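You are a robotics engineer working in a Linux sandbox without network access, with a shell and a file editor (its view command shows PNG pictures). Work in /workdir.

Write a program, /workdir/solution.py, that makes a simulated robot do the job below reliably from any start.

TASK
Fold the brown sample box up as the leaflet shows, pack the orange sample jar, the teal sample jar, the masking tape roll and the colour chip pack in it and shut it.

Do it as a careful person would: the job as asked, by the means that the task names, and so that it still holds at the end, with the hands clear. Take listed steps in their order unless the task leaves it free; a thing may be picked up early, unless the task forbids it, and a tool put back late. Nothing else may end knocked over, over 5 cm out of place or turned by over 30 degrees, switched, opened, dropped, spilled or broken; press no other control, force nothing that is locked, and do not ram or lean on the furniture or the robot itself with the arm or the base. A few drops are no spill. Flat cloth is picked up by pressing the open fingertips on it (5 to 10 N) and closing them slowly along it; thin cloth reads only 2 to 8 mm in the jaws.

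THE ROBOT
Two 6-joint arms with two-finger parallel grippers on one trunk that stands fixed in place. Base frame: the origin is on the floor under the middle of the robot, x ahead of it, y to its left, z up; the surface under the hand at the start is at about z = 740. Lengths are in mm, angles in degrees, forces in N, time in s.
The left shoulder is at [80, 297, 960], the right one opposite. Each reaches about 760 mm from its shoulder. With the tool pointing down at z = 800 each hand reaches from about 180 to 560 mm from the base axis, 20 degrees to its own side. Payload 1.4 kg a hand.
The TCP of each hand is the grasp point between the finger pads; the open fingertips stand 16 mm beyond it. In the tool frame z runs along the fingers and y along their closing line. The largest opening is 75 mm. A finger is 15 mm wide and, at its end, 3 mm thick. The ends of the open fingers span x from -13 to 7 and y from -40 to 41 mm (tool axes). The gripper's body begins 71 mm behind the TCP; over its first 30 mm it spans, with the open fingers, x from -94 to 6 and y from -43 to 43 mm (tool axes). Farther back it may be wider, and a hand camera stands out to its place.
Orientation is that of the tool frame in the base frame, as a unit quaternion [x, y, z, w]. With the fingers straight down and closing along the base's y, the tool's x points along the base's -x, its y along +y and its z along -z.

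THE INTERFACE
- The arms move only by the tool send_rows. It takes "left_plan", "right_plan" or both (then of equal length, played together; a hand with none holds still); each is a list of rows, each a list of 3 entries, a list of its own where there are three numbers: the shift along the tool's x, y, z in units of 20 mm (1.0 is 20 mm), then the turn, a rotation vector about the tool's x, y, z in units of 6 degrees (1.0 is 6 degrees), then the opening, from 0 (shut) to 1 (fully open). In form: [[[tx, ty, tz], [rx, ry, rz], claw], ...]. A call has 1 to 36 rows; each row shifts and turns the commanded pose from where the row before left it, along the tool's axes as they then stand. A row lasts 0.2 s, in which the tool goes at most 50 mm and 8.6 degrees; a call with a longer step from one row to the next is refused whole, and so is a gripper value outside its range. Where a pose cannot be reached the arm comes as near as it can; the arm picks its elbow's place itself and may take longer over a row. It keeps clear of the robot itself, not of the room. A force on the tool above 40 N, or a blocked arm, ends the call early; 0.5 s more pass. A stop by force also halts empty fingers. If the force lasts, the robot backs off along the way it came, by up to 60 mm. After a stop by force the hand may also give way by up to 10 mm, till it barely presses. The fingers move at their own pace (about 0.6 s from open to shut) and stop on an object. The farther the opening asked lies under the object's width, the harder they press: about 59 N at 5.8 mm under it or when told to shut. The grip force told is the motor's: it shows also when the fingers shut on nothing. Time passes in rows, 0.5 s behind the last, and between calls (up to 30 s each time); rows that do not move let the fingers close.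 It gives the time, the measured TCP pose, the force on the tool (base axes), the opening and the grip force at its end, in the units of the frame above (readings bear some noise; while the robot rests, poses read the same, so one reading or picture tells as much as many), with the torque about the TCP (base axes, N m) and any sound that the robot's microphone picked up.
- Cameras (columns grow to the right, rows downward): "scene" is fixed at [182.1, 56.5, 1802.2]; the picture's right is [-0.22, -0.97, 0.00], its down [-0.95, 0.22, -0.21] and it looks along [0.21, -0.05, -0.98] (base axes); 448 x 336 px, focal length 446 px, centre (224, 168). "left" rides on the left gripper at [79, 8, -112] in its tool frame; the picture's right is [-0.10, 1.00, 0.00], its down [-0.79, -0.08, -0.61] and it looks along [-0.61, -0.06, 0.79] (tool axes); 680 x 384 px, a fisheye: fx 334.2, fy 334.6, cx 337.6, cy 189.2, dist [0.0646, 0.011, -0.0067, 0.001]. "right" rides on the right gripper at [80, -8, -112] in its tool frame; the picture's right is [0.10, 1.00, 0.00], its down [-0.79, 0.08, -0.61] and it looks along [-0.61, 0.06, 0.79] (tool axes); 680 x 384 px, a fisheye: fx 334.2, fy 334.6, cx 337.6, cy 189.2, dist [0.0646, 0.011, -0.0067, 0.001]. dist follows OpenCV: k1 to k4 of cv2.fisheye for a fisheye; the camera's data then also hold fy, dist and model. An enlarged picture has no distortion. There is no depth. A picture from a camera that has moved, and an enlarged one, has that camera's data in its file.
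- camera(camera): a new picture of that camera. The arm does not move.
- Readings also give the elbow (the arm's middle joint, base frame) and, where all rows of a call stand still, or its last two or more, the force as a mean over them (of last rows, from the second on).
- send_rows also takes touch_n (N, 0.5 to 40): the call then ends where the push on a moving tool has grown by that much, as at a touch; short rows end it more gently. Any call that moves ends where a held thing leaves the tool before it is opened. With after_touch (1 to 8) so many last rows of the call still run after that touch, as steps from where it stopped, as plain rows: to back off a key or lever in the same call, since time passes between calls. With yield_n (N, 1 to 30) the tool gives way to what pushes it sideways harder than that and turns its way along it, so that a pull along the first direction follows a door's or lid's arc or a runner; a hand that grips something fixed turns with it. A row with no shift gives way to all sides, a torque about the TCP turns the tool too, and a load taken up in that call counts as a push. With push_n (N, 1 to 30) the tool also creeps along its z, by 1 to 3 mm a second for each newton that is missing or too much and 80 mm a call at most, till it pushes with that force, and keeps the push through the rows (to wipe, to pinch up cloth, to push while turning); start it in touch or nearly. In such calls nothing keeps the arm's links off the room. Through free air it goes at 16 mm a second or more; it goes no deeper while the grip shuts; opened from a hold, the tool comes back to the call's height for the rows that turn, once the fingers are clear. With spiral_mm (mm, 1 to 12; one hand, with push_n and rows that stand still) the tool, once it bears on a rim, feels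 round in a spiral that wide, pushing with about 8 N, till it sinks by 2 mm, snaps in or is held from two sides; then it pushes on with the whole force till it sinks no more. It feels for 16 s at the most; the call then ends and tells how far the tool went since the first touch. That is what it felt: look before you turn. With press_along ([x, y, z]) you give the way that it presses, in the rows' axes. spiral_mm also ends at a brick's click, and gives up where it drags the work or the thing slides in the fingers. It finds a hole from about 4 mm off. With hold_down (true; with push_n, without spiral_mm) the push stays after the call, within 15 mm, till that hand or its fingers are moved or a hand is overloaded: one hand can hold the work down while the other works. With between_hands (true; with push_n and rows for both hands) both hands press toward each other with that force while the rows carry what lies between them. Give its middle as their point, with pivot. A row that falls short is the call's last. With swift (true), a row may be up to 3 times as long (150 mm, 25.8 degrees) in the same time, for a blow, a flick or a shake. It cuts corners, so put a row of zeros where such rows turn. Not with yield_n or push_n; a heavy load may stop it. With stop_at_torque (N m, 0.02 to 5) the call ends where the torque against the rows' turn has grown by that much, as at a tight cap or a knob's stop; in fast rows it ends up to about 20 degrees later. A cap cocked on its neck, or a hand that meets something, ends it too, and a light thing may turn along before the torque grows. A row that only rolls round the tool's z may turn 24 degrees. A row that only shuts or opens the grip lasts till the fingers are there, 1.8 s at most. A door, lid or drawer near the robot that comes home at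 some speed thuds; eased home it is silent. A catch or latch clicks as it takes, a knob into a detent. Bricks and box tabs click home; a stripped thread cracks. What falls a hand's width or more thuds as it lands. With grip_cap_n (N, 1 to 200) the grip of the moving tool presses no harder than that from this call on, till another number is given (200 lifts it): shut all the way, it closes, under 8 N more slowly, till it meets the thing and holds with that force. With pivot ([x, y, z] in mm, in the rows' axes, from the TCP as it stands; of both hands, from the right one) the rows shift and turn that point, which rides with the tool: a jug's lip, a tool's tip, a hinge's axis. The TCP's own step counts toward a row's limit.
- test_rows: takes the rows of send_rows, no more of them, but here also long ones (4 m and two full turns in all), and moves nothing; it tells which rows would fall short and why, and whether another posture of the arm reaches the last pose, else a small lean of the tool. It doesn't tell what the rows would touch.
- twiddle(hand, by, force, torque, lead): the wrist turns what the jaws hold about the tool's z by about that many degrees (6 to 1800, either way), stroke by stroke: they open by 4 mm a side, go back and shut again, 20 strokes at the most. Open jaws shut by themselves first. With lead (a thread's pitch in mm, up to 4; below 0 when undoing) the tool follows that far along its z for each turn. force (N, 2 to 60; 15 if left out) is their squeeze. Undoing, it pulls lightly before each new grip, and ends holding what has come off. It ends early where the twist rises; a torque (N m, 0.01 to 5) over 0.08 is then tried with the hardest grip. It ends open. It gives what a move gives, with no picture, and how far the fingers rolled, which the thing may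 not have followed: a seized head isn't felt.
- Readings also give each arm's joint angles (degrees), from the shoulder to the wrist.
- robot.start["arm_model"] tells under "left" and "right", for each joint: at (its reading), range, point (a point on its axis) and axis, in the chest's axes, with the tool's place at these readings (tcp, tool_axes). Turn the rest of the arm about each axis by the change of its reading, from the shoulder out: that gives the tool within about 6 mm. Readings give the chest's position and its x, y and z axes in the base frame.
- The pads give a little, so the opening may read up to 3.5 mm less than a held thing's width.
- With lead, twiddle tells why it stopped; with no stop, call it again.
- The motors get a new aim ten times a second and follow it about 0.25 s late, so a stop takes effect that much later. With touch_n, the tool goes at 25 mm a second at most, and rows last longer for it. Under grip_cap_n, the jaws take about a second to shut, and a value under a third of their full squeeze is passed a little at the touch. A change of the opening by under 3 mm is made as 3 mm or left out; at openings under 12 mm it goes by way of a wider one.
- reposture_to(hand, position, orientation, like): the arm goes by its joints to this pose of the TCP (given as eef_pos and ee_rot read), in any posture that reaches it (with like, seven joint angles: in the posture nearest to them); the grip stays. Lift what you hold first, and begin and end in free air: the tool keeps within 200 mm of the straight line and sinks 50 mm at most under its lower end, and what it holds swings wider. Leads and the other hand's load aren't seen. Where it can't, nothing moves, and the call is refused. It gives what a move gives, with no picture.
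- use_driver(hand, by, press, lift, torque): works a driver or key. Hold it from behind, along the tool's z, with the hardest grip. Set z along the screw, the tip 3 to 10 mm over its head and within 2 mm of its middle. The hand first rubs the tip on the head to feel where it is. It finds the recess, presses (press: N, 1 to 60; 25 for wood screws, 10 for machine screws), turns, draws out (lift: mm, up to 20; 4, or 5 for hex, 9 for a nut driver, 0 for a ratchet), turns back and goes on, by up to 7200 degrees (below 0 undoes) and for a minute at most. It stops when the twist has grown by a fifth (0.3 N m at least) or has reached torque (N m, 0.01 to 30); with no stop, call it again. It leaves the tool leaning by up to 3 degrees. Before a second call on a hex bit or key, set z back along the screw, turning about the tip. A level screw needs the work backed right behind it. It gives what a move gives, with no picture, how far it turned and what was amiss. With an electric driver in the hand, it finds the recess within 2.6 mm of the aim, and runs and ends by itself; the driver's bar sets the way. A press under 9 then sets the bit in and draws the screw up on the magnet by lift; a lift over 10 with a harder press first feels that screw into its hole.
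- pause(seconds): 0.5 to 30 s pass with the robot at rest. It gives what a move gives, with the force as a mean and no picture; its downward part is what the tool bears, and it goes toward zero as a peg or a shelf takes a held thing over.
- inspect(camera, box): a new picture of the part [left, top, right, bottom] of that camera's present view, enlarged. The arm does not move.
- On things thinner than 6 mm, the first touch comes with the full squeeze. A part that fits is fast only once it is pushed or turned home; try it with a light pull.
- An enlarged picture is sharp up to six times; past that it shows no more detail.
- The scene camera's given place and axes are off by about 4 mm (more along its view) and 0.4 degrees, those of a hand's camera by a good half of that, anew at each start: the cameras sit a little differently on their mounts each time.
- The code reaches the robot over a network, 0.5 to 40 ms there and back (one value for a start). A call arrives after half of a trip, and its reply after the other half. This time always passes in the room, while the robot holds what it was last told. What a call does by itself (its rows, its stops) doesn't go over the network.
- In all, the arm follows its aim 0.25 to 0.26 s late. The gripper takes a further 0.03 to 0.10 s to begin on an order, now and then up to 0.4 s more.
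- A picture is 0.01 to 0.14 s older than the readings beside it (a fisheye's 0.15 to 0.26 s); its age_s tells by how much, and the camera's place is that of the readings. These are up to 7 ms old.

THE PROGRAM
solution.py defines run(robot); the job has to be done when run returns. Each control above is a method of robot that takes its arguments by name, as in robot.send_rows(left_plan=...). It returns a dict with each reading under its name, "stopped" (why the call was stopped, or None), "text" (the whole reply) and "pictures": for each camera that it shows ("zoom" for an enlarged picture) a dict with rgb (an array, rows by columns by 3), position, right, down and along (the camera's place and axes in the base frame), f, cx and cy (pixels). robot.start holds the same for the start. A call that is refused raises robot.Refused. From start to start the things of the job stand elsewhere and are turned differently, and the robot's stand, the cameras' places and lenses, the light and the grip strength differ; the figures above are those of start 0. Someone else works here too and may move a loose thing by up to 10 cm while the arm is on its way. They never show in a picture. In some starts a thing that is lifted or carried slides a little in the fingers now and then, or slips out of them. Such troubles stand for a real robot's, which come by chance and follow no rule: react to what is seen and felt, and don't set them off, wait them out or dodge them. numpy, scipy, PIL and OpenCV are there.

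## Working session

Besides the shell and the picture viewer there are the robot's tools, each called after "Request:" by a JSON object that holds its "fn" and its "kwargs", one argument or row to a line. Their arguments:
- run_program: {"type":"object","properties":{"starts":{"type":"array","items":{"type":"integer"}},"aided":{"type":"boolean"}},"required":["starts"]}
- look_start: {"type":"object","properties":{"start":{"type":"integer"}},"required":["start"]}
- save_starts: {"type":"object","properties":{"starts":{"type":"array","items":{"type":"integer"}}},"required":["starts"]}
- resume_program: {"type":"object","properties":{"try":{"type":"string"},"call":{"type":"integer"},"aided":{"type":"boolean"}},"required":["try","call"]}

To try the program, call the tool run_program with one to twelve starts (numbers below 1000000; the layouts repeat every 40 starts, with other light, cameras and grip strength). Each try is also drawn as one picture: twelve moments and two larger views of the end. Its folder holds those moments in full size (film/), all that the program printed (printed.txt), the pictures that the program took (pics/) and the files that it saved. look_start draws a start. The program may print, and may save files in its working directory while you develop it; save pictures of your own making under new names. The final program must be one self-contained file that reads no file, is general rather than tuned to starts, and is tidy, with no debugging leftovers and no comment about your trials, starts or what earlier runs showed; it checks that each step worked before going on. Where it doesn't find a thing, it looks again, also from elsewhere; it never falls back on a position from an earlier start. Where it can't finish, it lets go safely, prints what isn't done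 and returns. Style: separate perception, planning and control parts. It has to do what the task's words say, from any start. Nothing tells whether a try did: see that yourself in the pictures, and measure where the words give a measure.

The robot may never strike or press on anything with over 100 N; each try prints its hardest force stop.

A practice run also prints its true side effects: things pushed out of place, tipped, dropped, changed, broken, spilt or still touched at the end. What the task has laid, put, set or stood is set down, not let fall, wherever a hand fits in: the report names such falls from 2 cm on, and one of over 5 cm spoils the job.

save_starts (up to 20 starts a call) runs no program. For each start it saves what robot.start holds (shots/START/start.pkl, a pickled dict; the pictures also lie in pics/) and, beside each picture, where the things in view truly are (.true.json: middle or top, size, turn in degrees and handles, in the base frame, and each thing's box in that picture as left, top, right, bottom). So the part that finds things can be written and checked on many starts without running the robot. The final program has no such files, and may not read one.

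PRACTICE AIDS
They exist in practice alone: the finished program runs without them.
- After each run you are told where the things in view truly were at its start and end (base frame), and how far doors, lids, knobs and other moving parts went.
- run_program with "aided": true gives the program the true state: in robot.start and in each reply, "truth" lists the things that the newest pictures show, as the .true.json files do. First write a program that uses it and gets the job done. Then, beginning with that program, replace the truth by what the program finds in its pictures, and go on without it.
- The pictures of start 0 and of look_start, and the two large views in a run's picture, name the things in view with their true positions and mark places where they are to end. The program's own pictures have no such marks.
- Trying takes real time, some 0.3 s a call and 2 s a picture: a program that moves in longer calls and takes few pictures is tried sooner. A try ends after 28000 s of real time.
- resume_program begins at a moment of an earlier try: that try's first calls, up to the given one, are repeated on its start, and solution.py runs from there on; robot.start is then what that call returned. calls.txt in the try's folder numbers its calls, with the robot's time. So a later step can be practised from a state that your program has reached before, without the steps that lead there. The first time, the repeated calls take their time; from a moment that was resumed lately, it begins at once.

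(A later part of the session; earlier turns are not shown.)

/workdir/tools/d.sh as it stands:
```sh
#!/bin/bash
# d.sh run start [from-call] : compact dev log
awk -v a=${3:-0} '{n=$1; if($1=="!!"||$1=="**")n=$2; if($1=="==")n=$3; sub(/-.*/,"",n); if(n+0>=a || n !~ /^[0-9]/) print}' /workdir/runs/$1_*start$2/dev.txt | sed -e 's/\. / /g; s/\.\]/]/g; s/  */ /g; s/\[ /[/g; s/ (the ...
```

```bash
cd /workdir; W=135 tools/d.sh 092 15 | grep -v heldleft | awk '/next shut/{f=1} f' | head -60;  W=135 tools/d.sh 092 21 | grep -v heldleft | awk '/next raise_lid/{f=1} f' | head -50
```

```text
== CK 909 t 1856 next shut real 2163
909-918 carry [400 -170 -10] room 33 cost 0 al 0.96/139 [-1.2 4.3 0.9 -0.1] 
921 see 0.94 [399 -168 -9] err [-9 -2 -0] near 89/90 far 93/91
922-931 backstop room 46 cost 0 al 0.95/201 [1.6 -4 -3.9 -0.4] 
931-940 lower_lid room 12 cost 0 al 0.91/107 [-3.2 -2.7 -2.3 0.2] 
946 see 0.95 [401 -167 -10] err [-8 -4 -1] lid 64/64 flap 58/58
 flap [98.9 99.5] true [100.1 96.8] L [-1.4 120.7 68 ] back 90
949 see 0.96 [401 -167 -10] err [-8 -4 -1] lid 64/64 flap 61/61
 flap [97.5 97 ] true [98.4 94.9] L [-1.2 98.7 63.7] back 90
952 see 0.97 [400 -168 -10] err [-9 -5 -1] lid 63/63 flap 74/76
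 flap [89 95] true [89.7 91.9] L [-1.5 91.1 61.3] back 90
955 see 0.85 [401 -167 -10] err [-8 -5 -1] lid 62/61 flap 94/95
 flap [74.6 90.6] true [75.4 88.9] L [-4.1 76.3 62 ] back 90
966 see 0.86 [400 -153 -8] err [-9 4 0] back 82/86 lid 81/76 flap 78/1?
969 see+ 0.74 [402 -156 -8] err [-7 1 -0] back 85/86 lid 77/76 flap 95/1?
969-977 press_lid room 17 cost 0 al 0.70/105 [-3.4 2.3 -1.3 0.4] 
981 see 0.92 [400 -155 -8] err [-9 2 -0] back 86/86 lid 77/77 flap 87/-6?
984 see+ 0.74 [402 -156 -8] err [-7 1 -0] back 85/86 lid 78/77 flap 95/-6?
984-992 press_lid room 17 cost 0 al 0.69/107 [-3.3 2.1 -1.3 0.4] 
996 see 0.93 [401 -156 -8] err [-8 1 -0] back 86/86 lid 76/76 flap 88/-6?
999 see+ 0.74 [402 -156 -8] err [-7 1 -0] back 85/86 lid 78/76? flap 83/-6?
1002 see++ 0.66 [403 -156 -8] err [-6 1 0] back 86/86 lid 76/76? flap 86/-6?
== CK 1003 t 2106 next end real 2457
cpu 196 real 2461
== CK 714 t 1437 next raise_lid real 1545
714-726 carry [470 -190 -10] room 32 cost 0 al 0.95/130 [-1.6 2.8 -1.5 -0.4] 
729 see 0.94 [468 -185 -11] err [28 -1 0] near 89/90 far 91/90
733 see 0.91 [462 -182 -10] err [22 2 1] 
733-743 hold room 32 cost 0 al 0.92/333 [-0.6 3.1 -3.3 -0.2] 
746 see 0.92 [469 -185 -11] err [29 -3 0] lid -1/0 flap 59/59 back 0/-0
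746-760 lift_lid room 12 cost 2 al 0.79/204 [3.3 -2 -1.7 -0.3] 
763 al 0.45/80 [-0.4 3 0.1 0.2]
760-763 push_lid room 18 cost 2 al 0.45/80 [-0.4 3 0.1 0.2] STOPPED
770 see 0.98 [469 -195 -11] err [28 -1 -0] back 10/8 lid 18/21 flap 55/56
773 see+ 0.93 [469 -193 -11] err [28 1 0] back 8/8 lid 21/21 flap 50/56?
777 see 0.90 [462 -191 -10] err [21 3 1] 
777-786 hold room 33 cost 0 al 0.91/320 [0 2.8 -3.2 0.1] 
789 see 0.95 [471 -194 -11] err [30 -1 0] lid 21/21 flap 54/56 back 8/8
789-803 lift_lid room 12 cost 4 al 0.95/233 [-0.2 -3.6 0.2 -0.2] 
806 see 0.94 [466 -201 -11] err [26 -2 0] back 17/8 lid 22/24 flap 54/54
809 see+ 0.93 [471 -204 -11] err [31 -5 -0] back 16/8 lid 23/24 flap 54/54
809-823 lift_lid room 12 cost 4 al 0.92/261 [-1.9 2.5 1.9 0.2] 
826 see 0.97 [467 -201 -11] err [28 1 0] back 17/8 lid 23/24 flap 54/53
829 see+ 0.94 [467 -205 -11] err [28 -3 -0] back 18/8 lid 22/24 flap 53/53
829-837 push_lid room 13 cost 2 al 0.92/75 [3 -1.9 3.5 1.2] 
844 see 0.94 [471 -193 -9] err [28 -0 1] back 12/13 lid 39/38 flap 54/53
847 see+ 0.94 [472 -193 -10] err [29 -0 0] back 14/13 lid 36/38 flap 51/53?
847-859 carry [470 -220 -10] room 33 cost 0 al 0.96/130 [-2.3 0.4 -1.6 -0.2] 
862 see 0.95 [467 -219 -10] err [28 -2 -0] near 89/89 far 92/90
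866 see 0.95 [461 -213 -9] err [22 4 1] 
866-876 hold room 31 cost 0 al 0.89/333 [-0 1.1 -2.4 -0.5] 
879 see 0.93 [469 -218 -10] err [30 -1 0] lid 37/38 flap 54/53 back 13/12
879-893 lift_lid room 9 cost 4 al 0.94/275 [0.8 -2.3 0.1 -0.7] 
896 see 0.91 [473 -225 -9] err [33 -1 1] back 15/12 lid 40/40 flap 54/51?
899 see+ 0.96 [469 -227 -10] err [29 -3 -0] back 17/12 lid 38/40 flap 51/51
899-913 lift_lid room 11 cost 4 al 0.88/264 [0.2 2.5 2.8 0.4] 
916 see 0.92 [473 -228 -10] err [34 -1 0] back 17/12 lid 38/40 flap 51/49?
919 see+ 0.88 [467 -231 -10] err [28 -5 0] back 22/12 lid 35/40 flap 49/49
919-927 push_lid room 4 cost 2 al 0.87/66 [2.2 -2.3 2.8 0.1] 
934 see 0.95 [473 -220 -8] err [31 -1 1] back 6/7 lid 39/40 flap 44/50?
937 see+ 0.92 [468 -220 -8] err [26 -1 1] back 6/7 lid 40/40 flap 49/50?
937 RAISED the back wall would not stay up
941 see 0.92 [472 -218 -9] err [30 1 0] front 90/90 inner 181/179? back 7/7 lid 38/40 flap 46/50 far 90/90 fw 88/88 ffe 90/90? fbe 87/8
941-955 carry [450 -210 -10] room 36 cost 0 al 0.96/131 [-1.2 -1.2 -2.5 -0.5] 
958 see 0.97 [450 -214 -11] err [27 -1 -0] near 89/89 far 91/90
962 see 0.95 [444 -211 -10] err [21 2 1] 
962-970 hold room 24 cost 0 al 0.93/333 [0.4 1.5 -2.7 -0.4] 
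973 see 0.95 [451 -217 -11] err [28 -3 -0] lid 38/39 flap 50/50 back 7/6
973-986 lift_lid room 9 cost 4 al 0.96/254 [2.1 0.5 0.1 -0 ] 
989 see 0.94 [457 -224 -11] err [34 -2 1] back 11/6 lid 42/43 flap 50/49?
992 see+ 0.92 [452 -226 -11] err [28 -4 1] back 15/6 lid 39/43 flap 49/49
992-1005 lift_lid room 10 cost 4 al 0.89/273 [1.2 3.5 2.2 0.1] 
1008 see 0.90 [458 -227 -11] err [34 -2 1] back 13/6 lid 42/43 flap 49/48?
1011 see+ 0.91 [452 -229 -11] err [28 -5 1] back 20/6 lid 37/43 flap 48/48
```

```bash
cd /workdir && wc -l fin/*.py && cat fin/f_job.py
```

```text
   195 fin/a_geometry.py
   166 fin/b_model.py
   513 fin/c_vision.py
   221 fin/d_control.py
   615 fin/e_planning.py
   514 fin/f_job.py
  2224 total


# ---------------------------------------------------------------- the job

ROUGH_TURNS = ((0, 0, 0), (55, 0, 20), (-55, 0, -20), (0, -25, 0), (0, 20, 0))
FINE_TURNS = ((0, 0, 35), (0, 0, -35), (90, 0, -30), (-90, 0, 30), (90, 15, 20), (-90, 15, -20), (20, -20, 0))


class Job:
    def __init__(self, robot):
        self.rig = Rig(robot)
        self.arms = self.rig.arms
        self.box = self.table = None
        self.things = things_to_pack()

    # ------------------------------------------------------------ moving and looking

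    def other(self, hand):
        return self.arms['left' if hand == 'right' else 'right']

    def go(self, hand, T, jaws=OPEN):
        """Takes a hand through free air to a pose; false if it was stopped on the way."""
        arm = self.arms[hand]
        self.rig.anchor(hand)
        try:
            self.rig.perform(hand, route(arm, self.box, T, None if arm.load else jaws))
        except Stopped:
            self.withdraw(hand)
            return False
        self.rig.anchor(hand)
        return True

    def park(self, hand):
        if gap(self.arms[hand].goal.T, PARK[hand])[0] > 30:
            self.go(hand, PARK[hand])

    def withdraw(self, hand):
        """Stops pressing, lets go of the box and backs away."""
        arm = self.arms[hand]
        for aside in (0, 30, 30):
            T = arm.at
            with contextlib.suppress(Stopped):
                return self.rig.perform(hand, Move(T, lead=0, jaws=None if arm.load else min(arm.width + 20, OPEN)),
                                        Move(eased(hand, pose(30 * Z + aside * SIDE[hand] * Y) @ T @ pose(-40 * Z)), stride=15))
        raise Failure(f'the {hand} hand is caught')

    def rating(self, plan):
        return plan.rating(self.arms[plan.hand].calibration.offset)

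    def best(self, plans):
        return max(plans, key=self.rating)

    def act(self, planner, *arguments, shares=(0.55, 0.47, 0.4)):
        """Carries out the best of a planner's plans, after a last look from where it begins, and gives it if that worked.

        `shares` are those of the box's marks that have to show in that look, try by try.
        """
        for least in shares:
            plan = self.best(planner(self.box, *arguments))
            hand, arm = plan.hand, self.arms[plan.hand]
            if plan.room(arm.calibration.offset) < -2:
                raise Failure(f'the {hand} arm cannot reach the box where it lies')
            if self.go(hand, plan.steps[0].T, plan.steps[0].jaws):
                fit = Sight(self.rig.look(hand)).align(self.box)
                if len(fit.found) < 20:
                    return self.carry_out(plan)
                if fit.share() > least:
                    plan.shift(fit.box.B @ inv(self.box.B))
                    return self.carry_out(plan)
            if least == shares[-1] or not self.observe(hand):
                break
        return None

    def carry_out(self, plan):
        try:
            self.rig.perform(plan.hand, *plan.moves)
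        except Stopped:
            self.withdraw(plan.hand)
            return None
        self.box = self.box.changed(**plan.outcome)
        return plan

    def work(self, forecast, planner, *arguments):
        """Acts, after moving the box if it lies badly for that."""
        self.make_room(lambda box: [planner(box, *arguments)], forecast)
        return self.act(planner, *arguments)

    def relocate(self, box):
        """Notes a new place of the box on the table, and so of the things that lie in it."""
        B = box_pose(*box.place)
        for thing in self.things:
            if thing.T is not None and thing.lies_in(self.box):
                thing.T = B @ inv(self.box.B) @ thing.T
        self.box = self.box.changed(B)

    def observe(self, hand, *loose, **ranges):
        """Measures the box's place and its loose creases; after a picture that is unclear or surprises, also from elsewhere.

        Only while the other hand holds the box may it stay unseen; then this gives false.
        """
        arm, used, earlier, angles = self.arms[hand], [], [], {}
        held = self.other(hand).goal.wrench.any()
        loose = list(dict.fromkeys([*ranges, *loose]))
        way = lambda T: unit(apply(T, arm.calibration.mount[:3, 3]) - self.box.at(0, 0))
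        for attempt in range(5):
            if attempt == 2 and not earlier and not held:
                self.overlook()
            looks = plan_looks(arm, self.box, self.other(hand), loose)
            looks = [T for T in looks if all(way(T) @ way(U) < cos(25) for U in used)] or looks[attempt:]
            if not looks:
                break
            used.append(looks[0])
            self.go(hand, looks[0])
            sight = Sight(self.rig.look(hand))
            fit = sight.locate(self.box, loose, ranges, earlier, held)
            if fit.firm:
                steady = gap(fit.box.B, self.box.B)[1] < 5
                self.relocate(fit.box)
                earlier.append((sight, fit.box.B))
                clear = {name: fit.box.angles[name] for name in loose if fit.spread(name) < 3 and fit.share(name) > 0.5}
                expected = (all(abs(fit.box.angles[name] - self.box.angles[name]) < 10 for name in ranges)
                            and all(name in clear for name in list(ranges)[:1]))
                angles.update({name: clear[name] for name in clear if expected or len(earlier) > 1 or name not in ranges})
                if steady and (expected or all(name in angles for name in ranges)) or len(earlier) == 3:
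                    break
        if not earlier and not held:
            raise Failure('the box could not be made out')
        self.box = self.box.changed(swings=(), **angles)
        return bool(earlier)

    def overview(self):
        """The scene camera's picture with both hands out of the way."""
        for hand in SIDE:
            self.park(hand)
        return self.rig.look('scene')

    def overlook(self):
        """Finds the box anew with the scene camera."""
        sight = Sight(self.overview())
        self.relocate(sight.seek_place(sight.seek_place(self.box, 200, 50, 4), 15, 5, 1.5))

    def calibrate(self, hand, turns, doubt):
        """Looks at the flat blank with the wrist turned in several ways."""
        arm, views = self.arms[hand], []
        calibration = arm.calibration
        calibration.begin(self.box, doubt)
        for turn in turns:
            known = len(calibration.samples)
            for T in plan_looks(arm, self.box, self.other(hand), turns=[turn], heights=(100, 130) if known > 1 else (160,))[:1]:
                self.go(hand, T)
                views.append(self.rig.look(hand))
                if not known:
                    views[-1].balance(self.box)
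                sight = Sight(views[-1])
                fit = sight.locate_flat(self.box, known < 2)
                if fit.share() < 0.6:
                    fit = sight.locate_flat(self.box, known >= 2)
                if fit.share() > 0.6:
                    if known > 2 and gap(fit.box.B, self.box.B)[0] > 20:
                        calibration.begin(fit.box, 20)
                    self.box = calibration.add(views[-1], fit)
                    arm.goal = Step(arm.at)
        for view in views:
            view.T, view.cast = chain(hand, view.q + calibration.offset) @ calibration.mount, calibration.cast
        return views

    def make_room(self, now, soon=lambda box: []):
        """Moves the box, if need be, to where the arms can do all that one forecast lists, and much of another."""
        turnable = max(self.box.angles['near'], self.box.angles['far']) > 60
        for _ in range(3):
            B = choose_place(self.box, self.table, now(self.box), soon(self.box), self.arms, turnable)
            if B is None:
                return
            self.release('left')
            self.release('right', park=False)
            if self.act(plan_carry if turnable else plan_drag, B):
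                self.relocate(Box(B))
            self.observe('right', 'near', 'far')

    def release(self, hand, park=True):
        arm = self.arms[hand]
        if arm.at[2, 3] < TABLE + 75 or arm.goal.wrench.any():
            self.withdraw(hand)
        if park:
            self.park(hand)

    def let_go(self):
        for hand in (*SIDE, *SIDE):
            with contextlib.suppress(Failure):
                self.release(hand)

    # ------------------------------------------------------------ the steps

    def draw_out(self):
        """If much of the cloth lies on the blank, the right hand holds it up while the left one slides the blank from under it."""
        over = self.table.cloth[self.box.covers(self.table.cloth)]
        B = choose_place(self.box, self.table, forecast_walls(self.box), [], self.arms, False) if len(over) * GRID ** 2 > 4500 else None
        if B is None or self.rating(self.best(plan_drag(self.box, B, 'left'))) < 0:
            return
        self.calibrate('left', ROUGH_TURNS, 2)
        self.park('left')
        for spot in over[np.argsort(np.linalg.norm(over - over.mean(0), axis=1))[[0, len(over) // 8, len(over) // 4]]]:
            lift = self.best(plan_lift_cloth(self.box, np.r_[spot, TABLE + CARD]))
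            if self.go('right', lift.steps[0].T, lift.steps[0].jaws) and self.carry_out(lift) and self.arms['right'].width > 1:
                try:
                    if self.act(plan_drag, B, 'left'):
                        self.relocate(Box(B))
                    self.park('left')
                finally:
                    self.rig.perform('right', *lift.later)
                return self.observe('right')

    def survey(self):
        self.box = find_blank(self.rig.scene)
        self.park('left')
        views = self.calibrate('right', ROUGH_TURNS, 12)
        if len(self.arms['right'].calibration.samples) < 3:
            self.box = find_blank(self.overview())
            views += self.calibrate('right', ROUGH_TURNS, 12)
        scene = self.overview()
        scene.balance(self.box)
        self.rig.scene.cast = scene.cast
        self.table = Table(views + [self.rig.scene, scene])
        self.draw_out()
        self.make_room(forecast_walls, lambda box: [plan_crease(box, 'near')])
        self.calibrate('right', FINE_TURNS, 5)
        self.park('right')
        self.calibrate('left', ROUGH_TURNS + FINE_TURNS[:4], 2)
        self.park('left')
        if min(len(arm.calibration.samples) for arm in self.arms.values()) < 4:
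            raise Failure('the blank could not be made out')
        self.observe('right')

    def stand(self, forecast, name, least, held):
        """Folds a panel that lies on the table until it rests at an angle."""
        pinches = itertools.cycle(PINCHES)
        for _ in range(10):
            angle = self.box.angles[name]
            if angle >= least:
                return
            if angle < 12:
                self.work(forecast, plan_crease, name, next(pinches))
            elif angle < 45 or held < 135:
                self.work(forecast, plan_stand, name, held)
            elif self.work(forecast, plan_overfold, name, held):
                held, least = held + 6, least - 1.5
            self.observe('right', *branch(name), **{name: (-4, 112)})
        if self.box.angles[name] < least - 4:
            raise Failure(f'the {name} panel would not stay up')

    def fold_sides(self):
        for side in ('far', 'near'):
            self.stand(forecast_walls, side, 86, 148)

    def fold_ears(self):
        self.stand(forecast_ears, 'inner', 12, 43)
        for ear in EARS:
            for held in (146, 146, 149, 152, None):
                self.observe('right', *branch(PANELS[ear][0]), **{ear: (-44, 120)})
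                if self.box.angles[ear] >= (80 if held else 75):
                    break
                if not held:
                    raise Failure(f'the {ear} would not stay in')
                self.work(forecast_ears, plan_ear, ear, held)

    def pinned(self, planner, *arguments):
        """The left hand acts while the right one holds the box down."""
        self.park('right')
        self.observe('left')
        self.park('left')
        return self.act(plan_pin) and self.act(planner, *arguments)

    def press_home(self, held):
        """The right hand presses the doubled wall down. If the left one holds it, that lets it slide into the slots."""
        self.release('right', park=False)
        lock = self.act(plan_lock, shares=(0.5,))
        if not lock:
            return
        with contextlib.suppress(Stopped):
            for index in range(1, 4):
                if held:
                    self.rig.perform('left', held.later[index])
                self.rig.perform('right', lock.later[index])
                if held:
                    self.rig.perform('left', held.later[0])
                if self.rig.clicks >= 2:
                    break
                self.rig.perform('right', lock.later[0])
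            self.rig.perform('right', lock.later[-1])

    def fold_front(self):
        """Raises the front wall, rolls it over the ears and presses it till both of its tabs have clicked."""
        for radius in (76, 68, 84, 72, 80, 64, 76):
            if self.box.angles['front'] < 38:
                self.make_room(lambda box: [plan_pin(box), plan_raise_front(box)], forecast_front)
                self.pinned(plan_raise_front, radius)
            elif self.box.angles['front'] < 80 or self.box.angles['inner'] < 150:
                self.make_room(forecast_front)
                held = self.pinned(plan_roll_over)
                if held:
                    self.press_home(held)
            else:
                self.make_room(lambda box: [plan_lock(box)])
                self.press_home(None)
            self.release('right', park=False)
            self.release('left')
            if self.rig.clicks >= 2:
                self.box = self.box.changed(**DOUBLED)
                return self.observe('right')
            self.observe('right', *EARS[:2], front=(0, 68), inner=(0, 136))
        raise Failure('the front wall did not lock')

    def fold_wings(self):
        for wing in ('far wing', 'near wing'):
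            self.stand(forecast_wings, wing, 85, 149)

    def fold_flap(self):
        self.stand(forecast_wings, 'flap', 48, 100)

    def raise_lid(self):
        """Creases the back wall up to the ears; till the lid is shut, it springs half way back."""
        for _ in range(3):
            self.make_room(forecast_lid)
            self.park('right')
            self.observe('left')
            if self.act(plan_hold) and self.arms['left'].width > 4:
                self.observe('right', 'lid', 'flap', 'back')
                for _ in range(2):
                    if self.box.angles['back'] < 23:
                        self.act(plan_lift_lid)
                        self.observe('right', 'flap', back=(0, 70), lid=(-5, 40))
                if self.box.angles['back'] > 15:
                    self.act(plan_push_lid)
            self.release('left')
            self.observe('right', 'flap', back=(0, 80), lid=(-5, 40))
            if self.box.angles['back'] > 33:
                return
        raise Failure('the back wall would not stay up')

    def notice(self, hand, things, middle, reach):
        """Takes a picture from where a hand is, notes where it shows things, and gives those."""
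        view, seen = self.rig.look(hand), []
        for thing in things:
            merit, T = seek_thing(view, thing, self.box, middle, reach)
            if merit > 0.55:
                thing.T = T
                seen.append(thing)
        return seen

    def find(self, thing):
        """Looks for a thing where it was last, on the tray, in the box, and where the scene camera suggests."""
        tray = np.r_[self.table.tray.mean(0), TABLE]
        places = [tray, self.box.at(0, 0)] if thing.T is None else [thing.T[:3, 3], tray, self.box.at(0, 0)]
        for yaw in (0, 70, -70):
            for place in places:
                poses = ((hand, look_pose(arm, self.box, place, (yaw, 0, 0), (150, 100, 200))) for hand, arm in self.arms.items())
                for hand, T in itertools.islice(((hand, T) for hand, T in poses if T is not None), 1):
                    self.park(self.other(hand).hand)
                    self.go(hand, T)
                    if thing in self.notice(hand, [each for each in self.things if each is thing or each.T is None], place, 160):
                        return
            places = [seek_thing(self.overview(), thing, self.box, (tray + self.box.at(0, 0)) / 2, 330)[1][:3, 3], *places[:3]]
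        raise Failure(f'the {thing.name} was not found')

    def grips(self, thing):
        """The best plan to pick a thing up for each hand and pitch."""
        others = [other for other in self.things if other is not thing]
        return {(hand, pitch): self.best(plan_pick(self.box, self.table, hand, thing, pitch, others))
                for hand in SIDE for pitch in PITCHES}

    def forecast_packing(self, box, things):
        for thing in things:
            ratings = {grip: self.rating(plan) for grip, plan in self.grips(thing).items()}
            yield [plan for (hand, pitch), rating in ratings.items() if rating >= min(3, max(ratings.values()))
                   for plan in plan_place(box, hand, thing, pitch, ())]

    def transfer(self, thing):
        """Picks a thing up, unless it is no longer where it was, and sets it down in the box; true if it is still in sight."""
        others, grips, seen = [other for other in self.things if other is not thing], self.grips(thing), thing.T
        placing = lambda hand, pitch: self.best(plan_place(self.box, hand, thing, pitch, others))
        hand, pitch = max(grips, key=lambda grip: min(self.rating(grips[grip]), self.rating(placing(*grip))))
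        arm, plan = self.arms[hand], grips[hand, pitch]
        self.park(self.other(hand).hand)
        if not (self.go(hand, plan.steps[0].T, plan.steps[0].jaws) and self.notice(hand, [thing], seen[:3, 3], 50)):
            return False
        plan.shift(thing.T @ inv(seen))
        if max(gap(seen, thing.T)) > 25 or plan.room(arm.calibration.offset) < -4:
            return True
        if not self.carry_out(plan):
            return False
        if not EMPTY < arm.width < thing.width + 1.5:
            self.withdraw(hand)
            return False
        arm.load = thing
        try:
            self.rig.perform(hand, *plan.later)
            for _ in range(3):
                placed = arm.load and self.act(plan_place, hand, thing, pitch, others)
                if placed:
                    self.relocate(placed.box)
        except (Dropped, Stopped):
            pass
        finally:
            if arm.load:
                self.go(hand, plan.steps[0].T)
                self.rig.perform(hand, *set_down(thing, plan.steps[1].T)[1:])
        thing.T = pose([*apply(arm.at, TIP * Z)[:2], TABLE + CARD])
        return bool(self.notice(hand, [thing], thing.T[:3, 3], 60))

    def pack(self):
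        for thing in self.things:
            if thing.T is None:
                self.find(thing)
        for index, thing in enumerate(self.things):
            for _ in range(5):
                if thing.lies_in(self.box):
                    break
                self.make_room(lambda box: self.forecast_packing(box, self.things[index:]))
                if not self.transfer(thing):
                    self.find(thing)
        self.park('left')
        self.observe('right')
        self.notice('right', self.things, self.box.at(0, 0), 80)
        for thing in self.things:
            if not thing.lies_in(self.box):
                raise Failure(f'the {thing.name} could not be put in the box')

    def watch_wedge(self):
        """Gives the left fingertips' place in the box's frame, as that hand's camera shows it."""
        fit = Sight(self.rig.look('left')).locate(self.box, ['lid', 'flap'], {'lid': (50, 86), 'flap': (40, 115)})
        if fit.share() < 0.4:
            raise Stopped('the tuck flap could not be made out')
        self.box = fit.box
        return apply(inv(fit.box.B) @ self.arms['left'].at, TIP * Z)

    def tuck_flap(self):
        """With the lid held ajar, the left hand bends the tuck flap in and comes down on top of the front wall."""
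        frame, aim, force = self.box, np.array([125, 66.0]), 0
        self.rig.perform('left', Move(wedge(frame, 143, 70)))
        for _ in range(10):
            self.rig.perform('left', Move(wedge(frame, *aim, force), stride=6))
            _, v, z = self.watch_wedge()
            if v < 78.5:
                return self.rig.perform('left', Move(wedge(frame, aim[0], aim[1] + 55 - z, force + 1, 4), lead=0))
            ahead = np.clip(v - 88, min(v - 76, 12), 22) * (z > 60 or v > 112)
            aim += [-ahead, 64 - z]
            force = np.interp(v - ahead, (76, 105), (4, 0))
        raise Stopped('the tuck flap would not go in')

    def close_lid(self, left, right):
        """The left hand is the box's backstop and the flap's guide while the right one folds the lid down."""
        arm, (dip, press, leave, reopen) = self.arms['left'], right.later
        self.box, v = left.box.changed(back=90, lid=90 - AJAR), left.box.B[:3, 1]
        stop = arm.goal
        self.rig.perform('left', Move(stop.T, lead=0), Move(pose(35 * v + 10 * Z) @ stop.T))
        try:
            self.tuck_flap()
        except Stopped:
            self.rig.perform('left', Move(wedge(left.box, 143, 70), Step(pose(35 * v + 10 * Z) @ stop.T, stop.jaws), stop, stride=12))
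            return self.rig.perform('right', reopen)
        self.rig.perform('right', dip)
        T = arm.at
        self.rig.perform('left', Move(pose(8 * v + 8 * Z) @ T, pose(25 * v + 50 * Z) @ T, stride=6))
        self.rig.perform('right', press, leave)

    def shut(self):
        """Only the tuck flap's grip on the front wall keeps the lid down, so a lid that stays nearly shut needs just a push."""
        for _ in range(5):
            nearly = self.box.opening < 18
            if nearly:
                self.act(plan_press_lid)
            else:
                self.make_room(forecast_closing)
                self.park('right')
                left = self.act(plan_backstop)
                right = left and self.act(plan_lower_lid)
                if right:
                    with contextlib.suppress(Stopped):
                        self.close_lid(left, right)
                    self.box = self.box.changed(**SHUT)
            self.box = self.box.changed(swings=LID_SWINGS)
            self.let_go()
            self.observe('right', 'flap', back=(30, 94), lid=(0, 100))
            if self.box.opening < (8 if nearly else 2):
                return
        raise Failure('the lid would not stay shut')

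    def steps(self):
        return [(self.survey, 'finding the blank'), (self.fold_sides, 'folding the sides up'),
                (self.fold_ears, 'folding the ears in'), (self.fold_front, 'locking the front wall'),
                (self.fold_wings, 'folding the wings'), (self.fold_flap, 'folding the tuck flap'),
                (self.raise_lid, 'raising the back wall'), (self.pack, 'packing the things'), (self.shut, 'shutting the lid')]

    def attempt(self, step):
        """Does a step; if it fails, lets go and takes it up again from what the pictures then show."""
        for _ in range(2):
            with contextlib.suppress(Failure):
                return step()
            self.let_go()
            if self.table:
                self.observe('right', *(name for name in HINGES if name != 'top'))
        step()


def run(robot):
    job = Job(robot)
    steps = job.steps()
    for index, (step, _) in enumerate(steps):
        try:
            job.attempt(step)
        except Failure as failure:
            print(f'Stopped because {failure}. Not done: ' + ', '.join(name for _, name in steps[index:]) + '.')
            break
    job.let_go()
```

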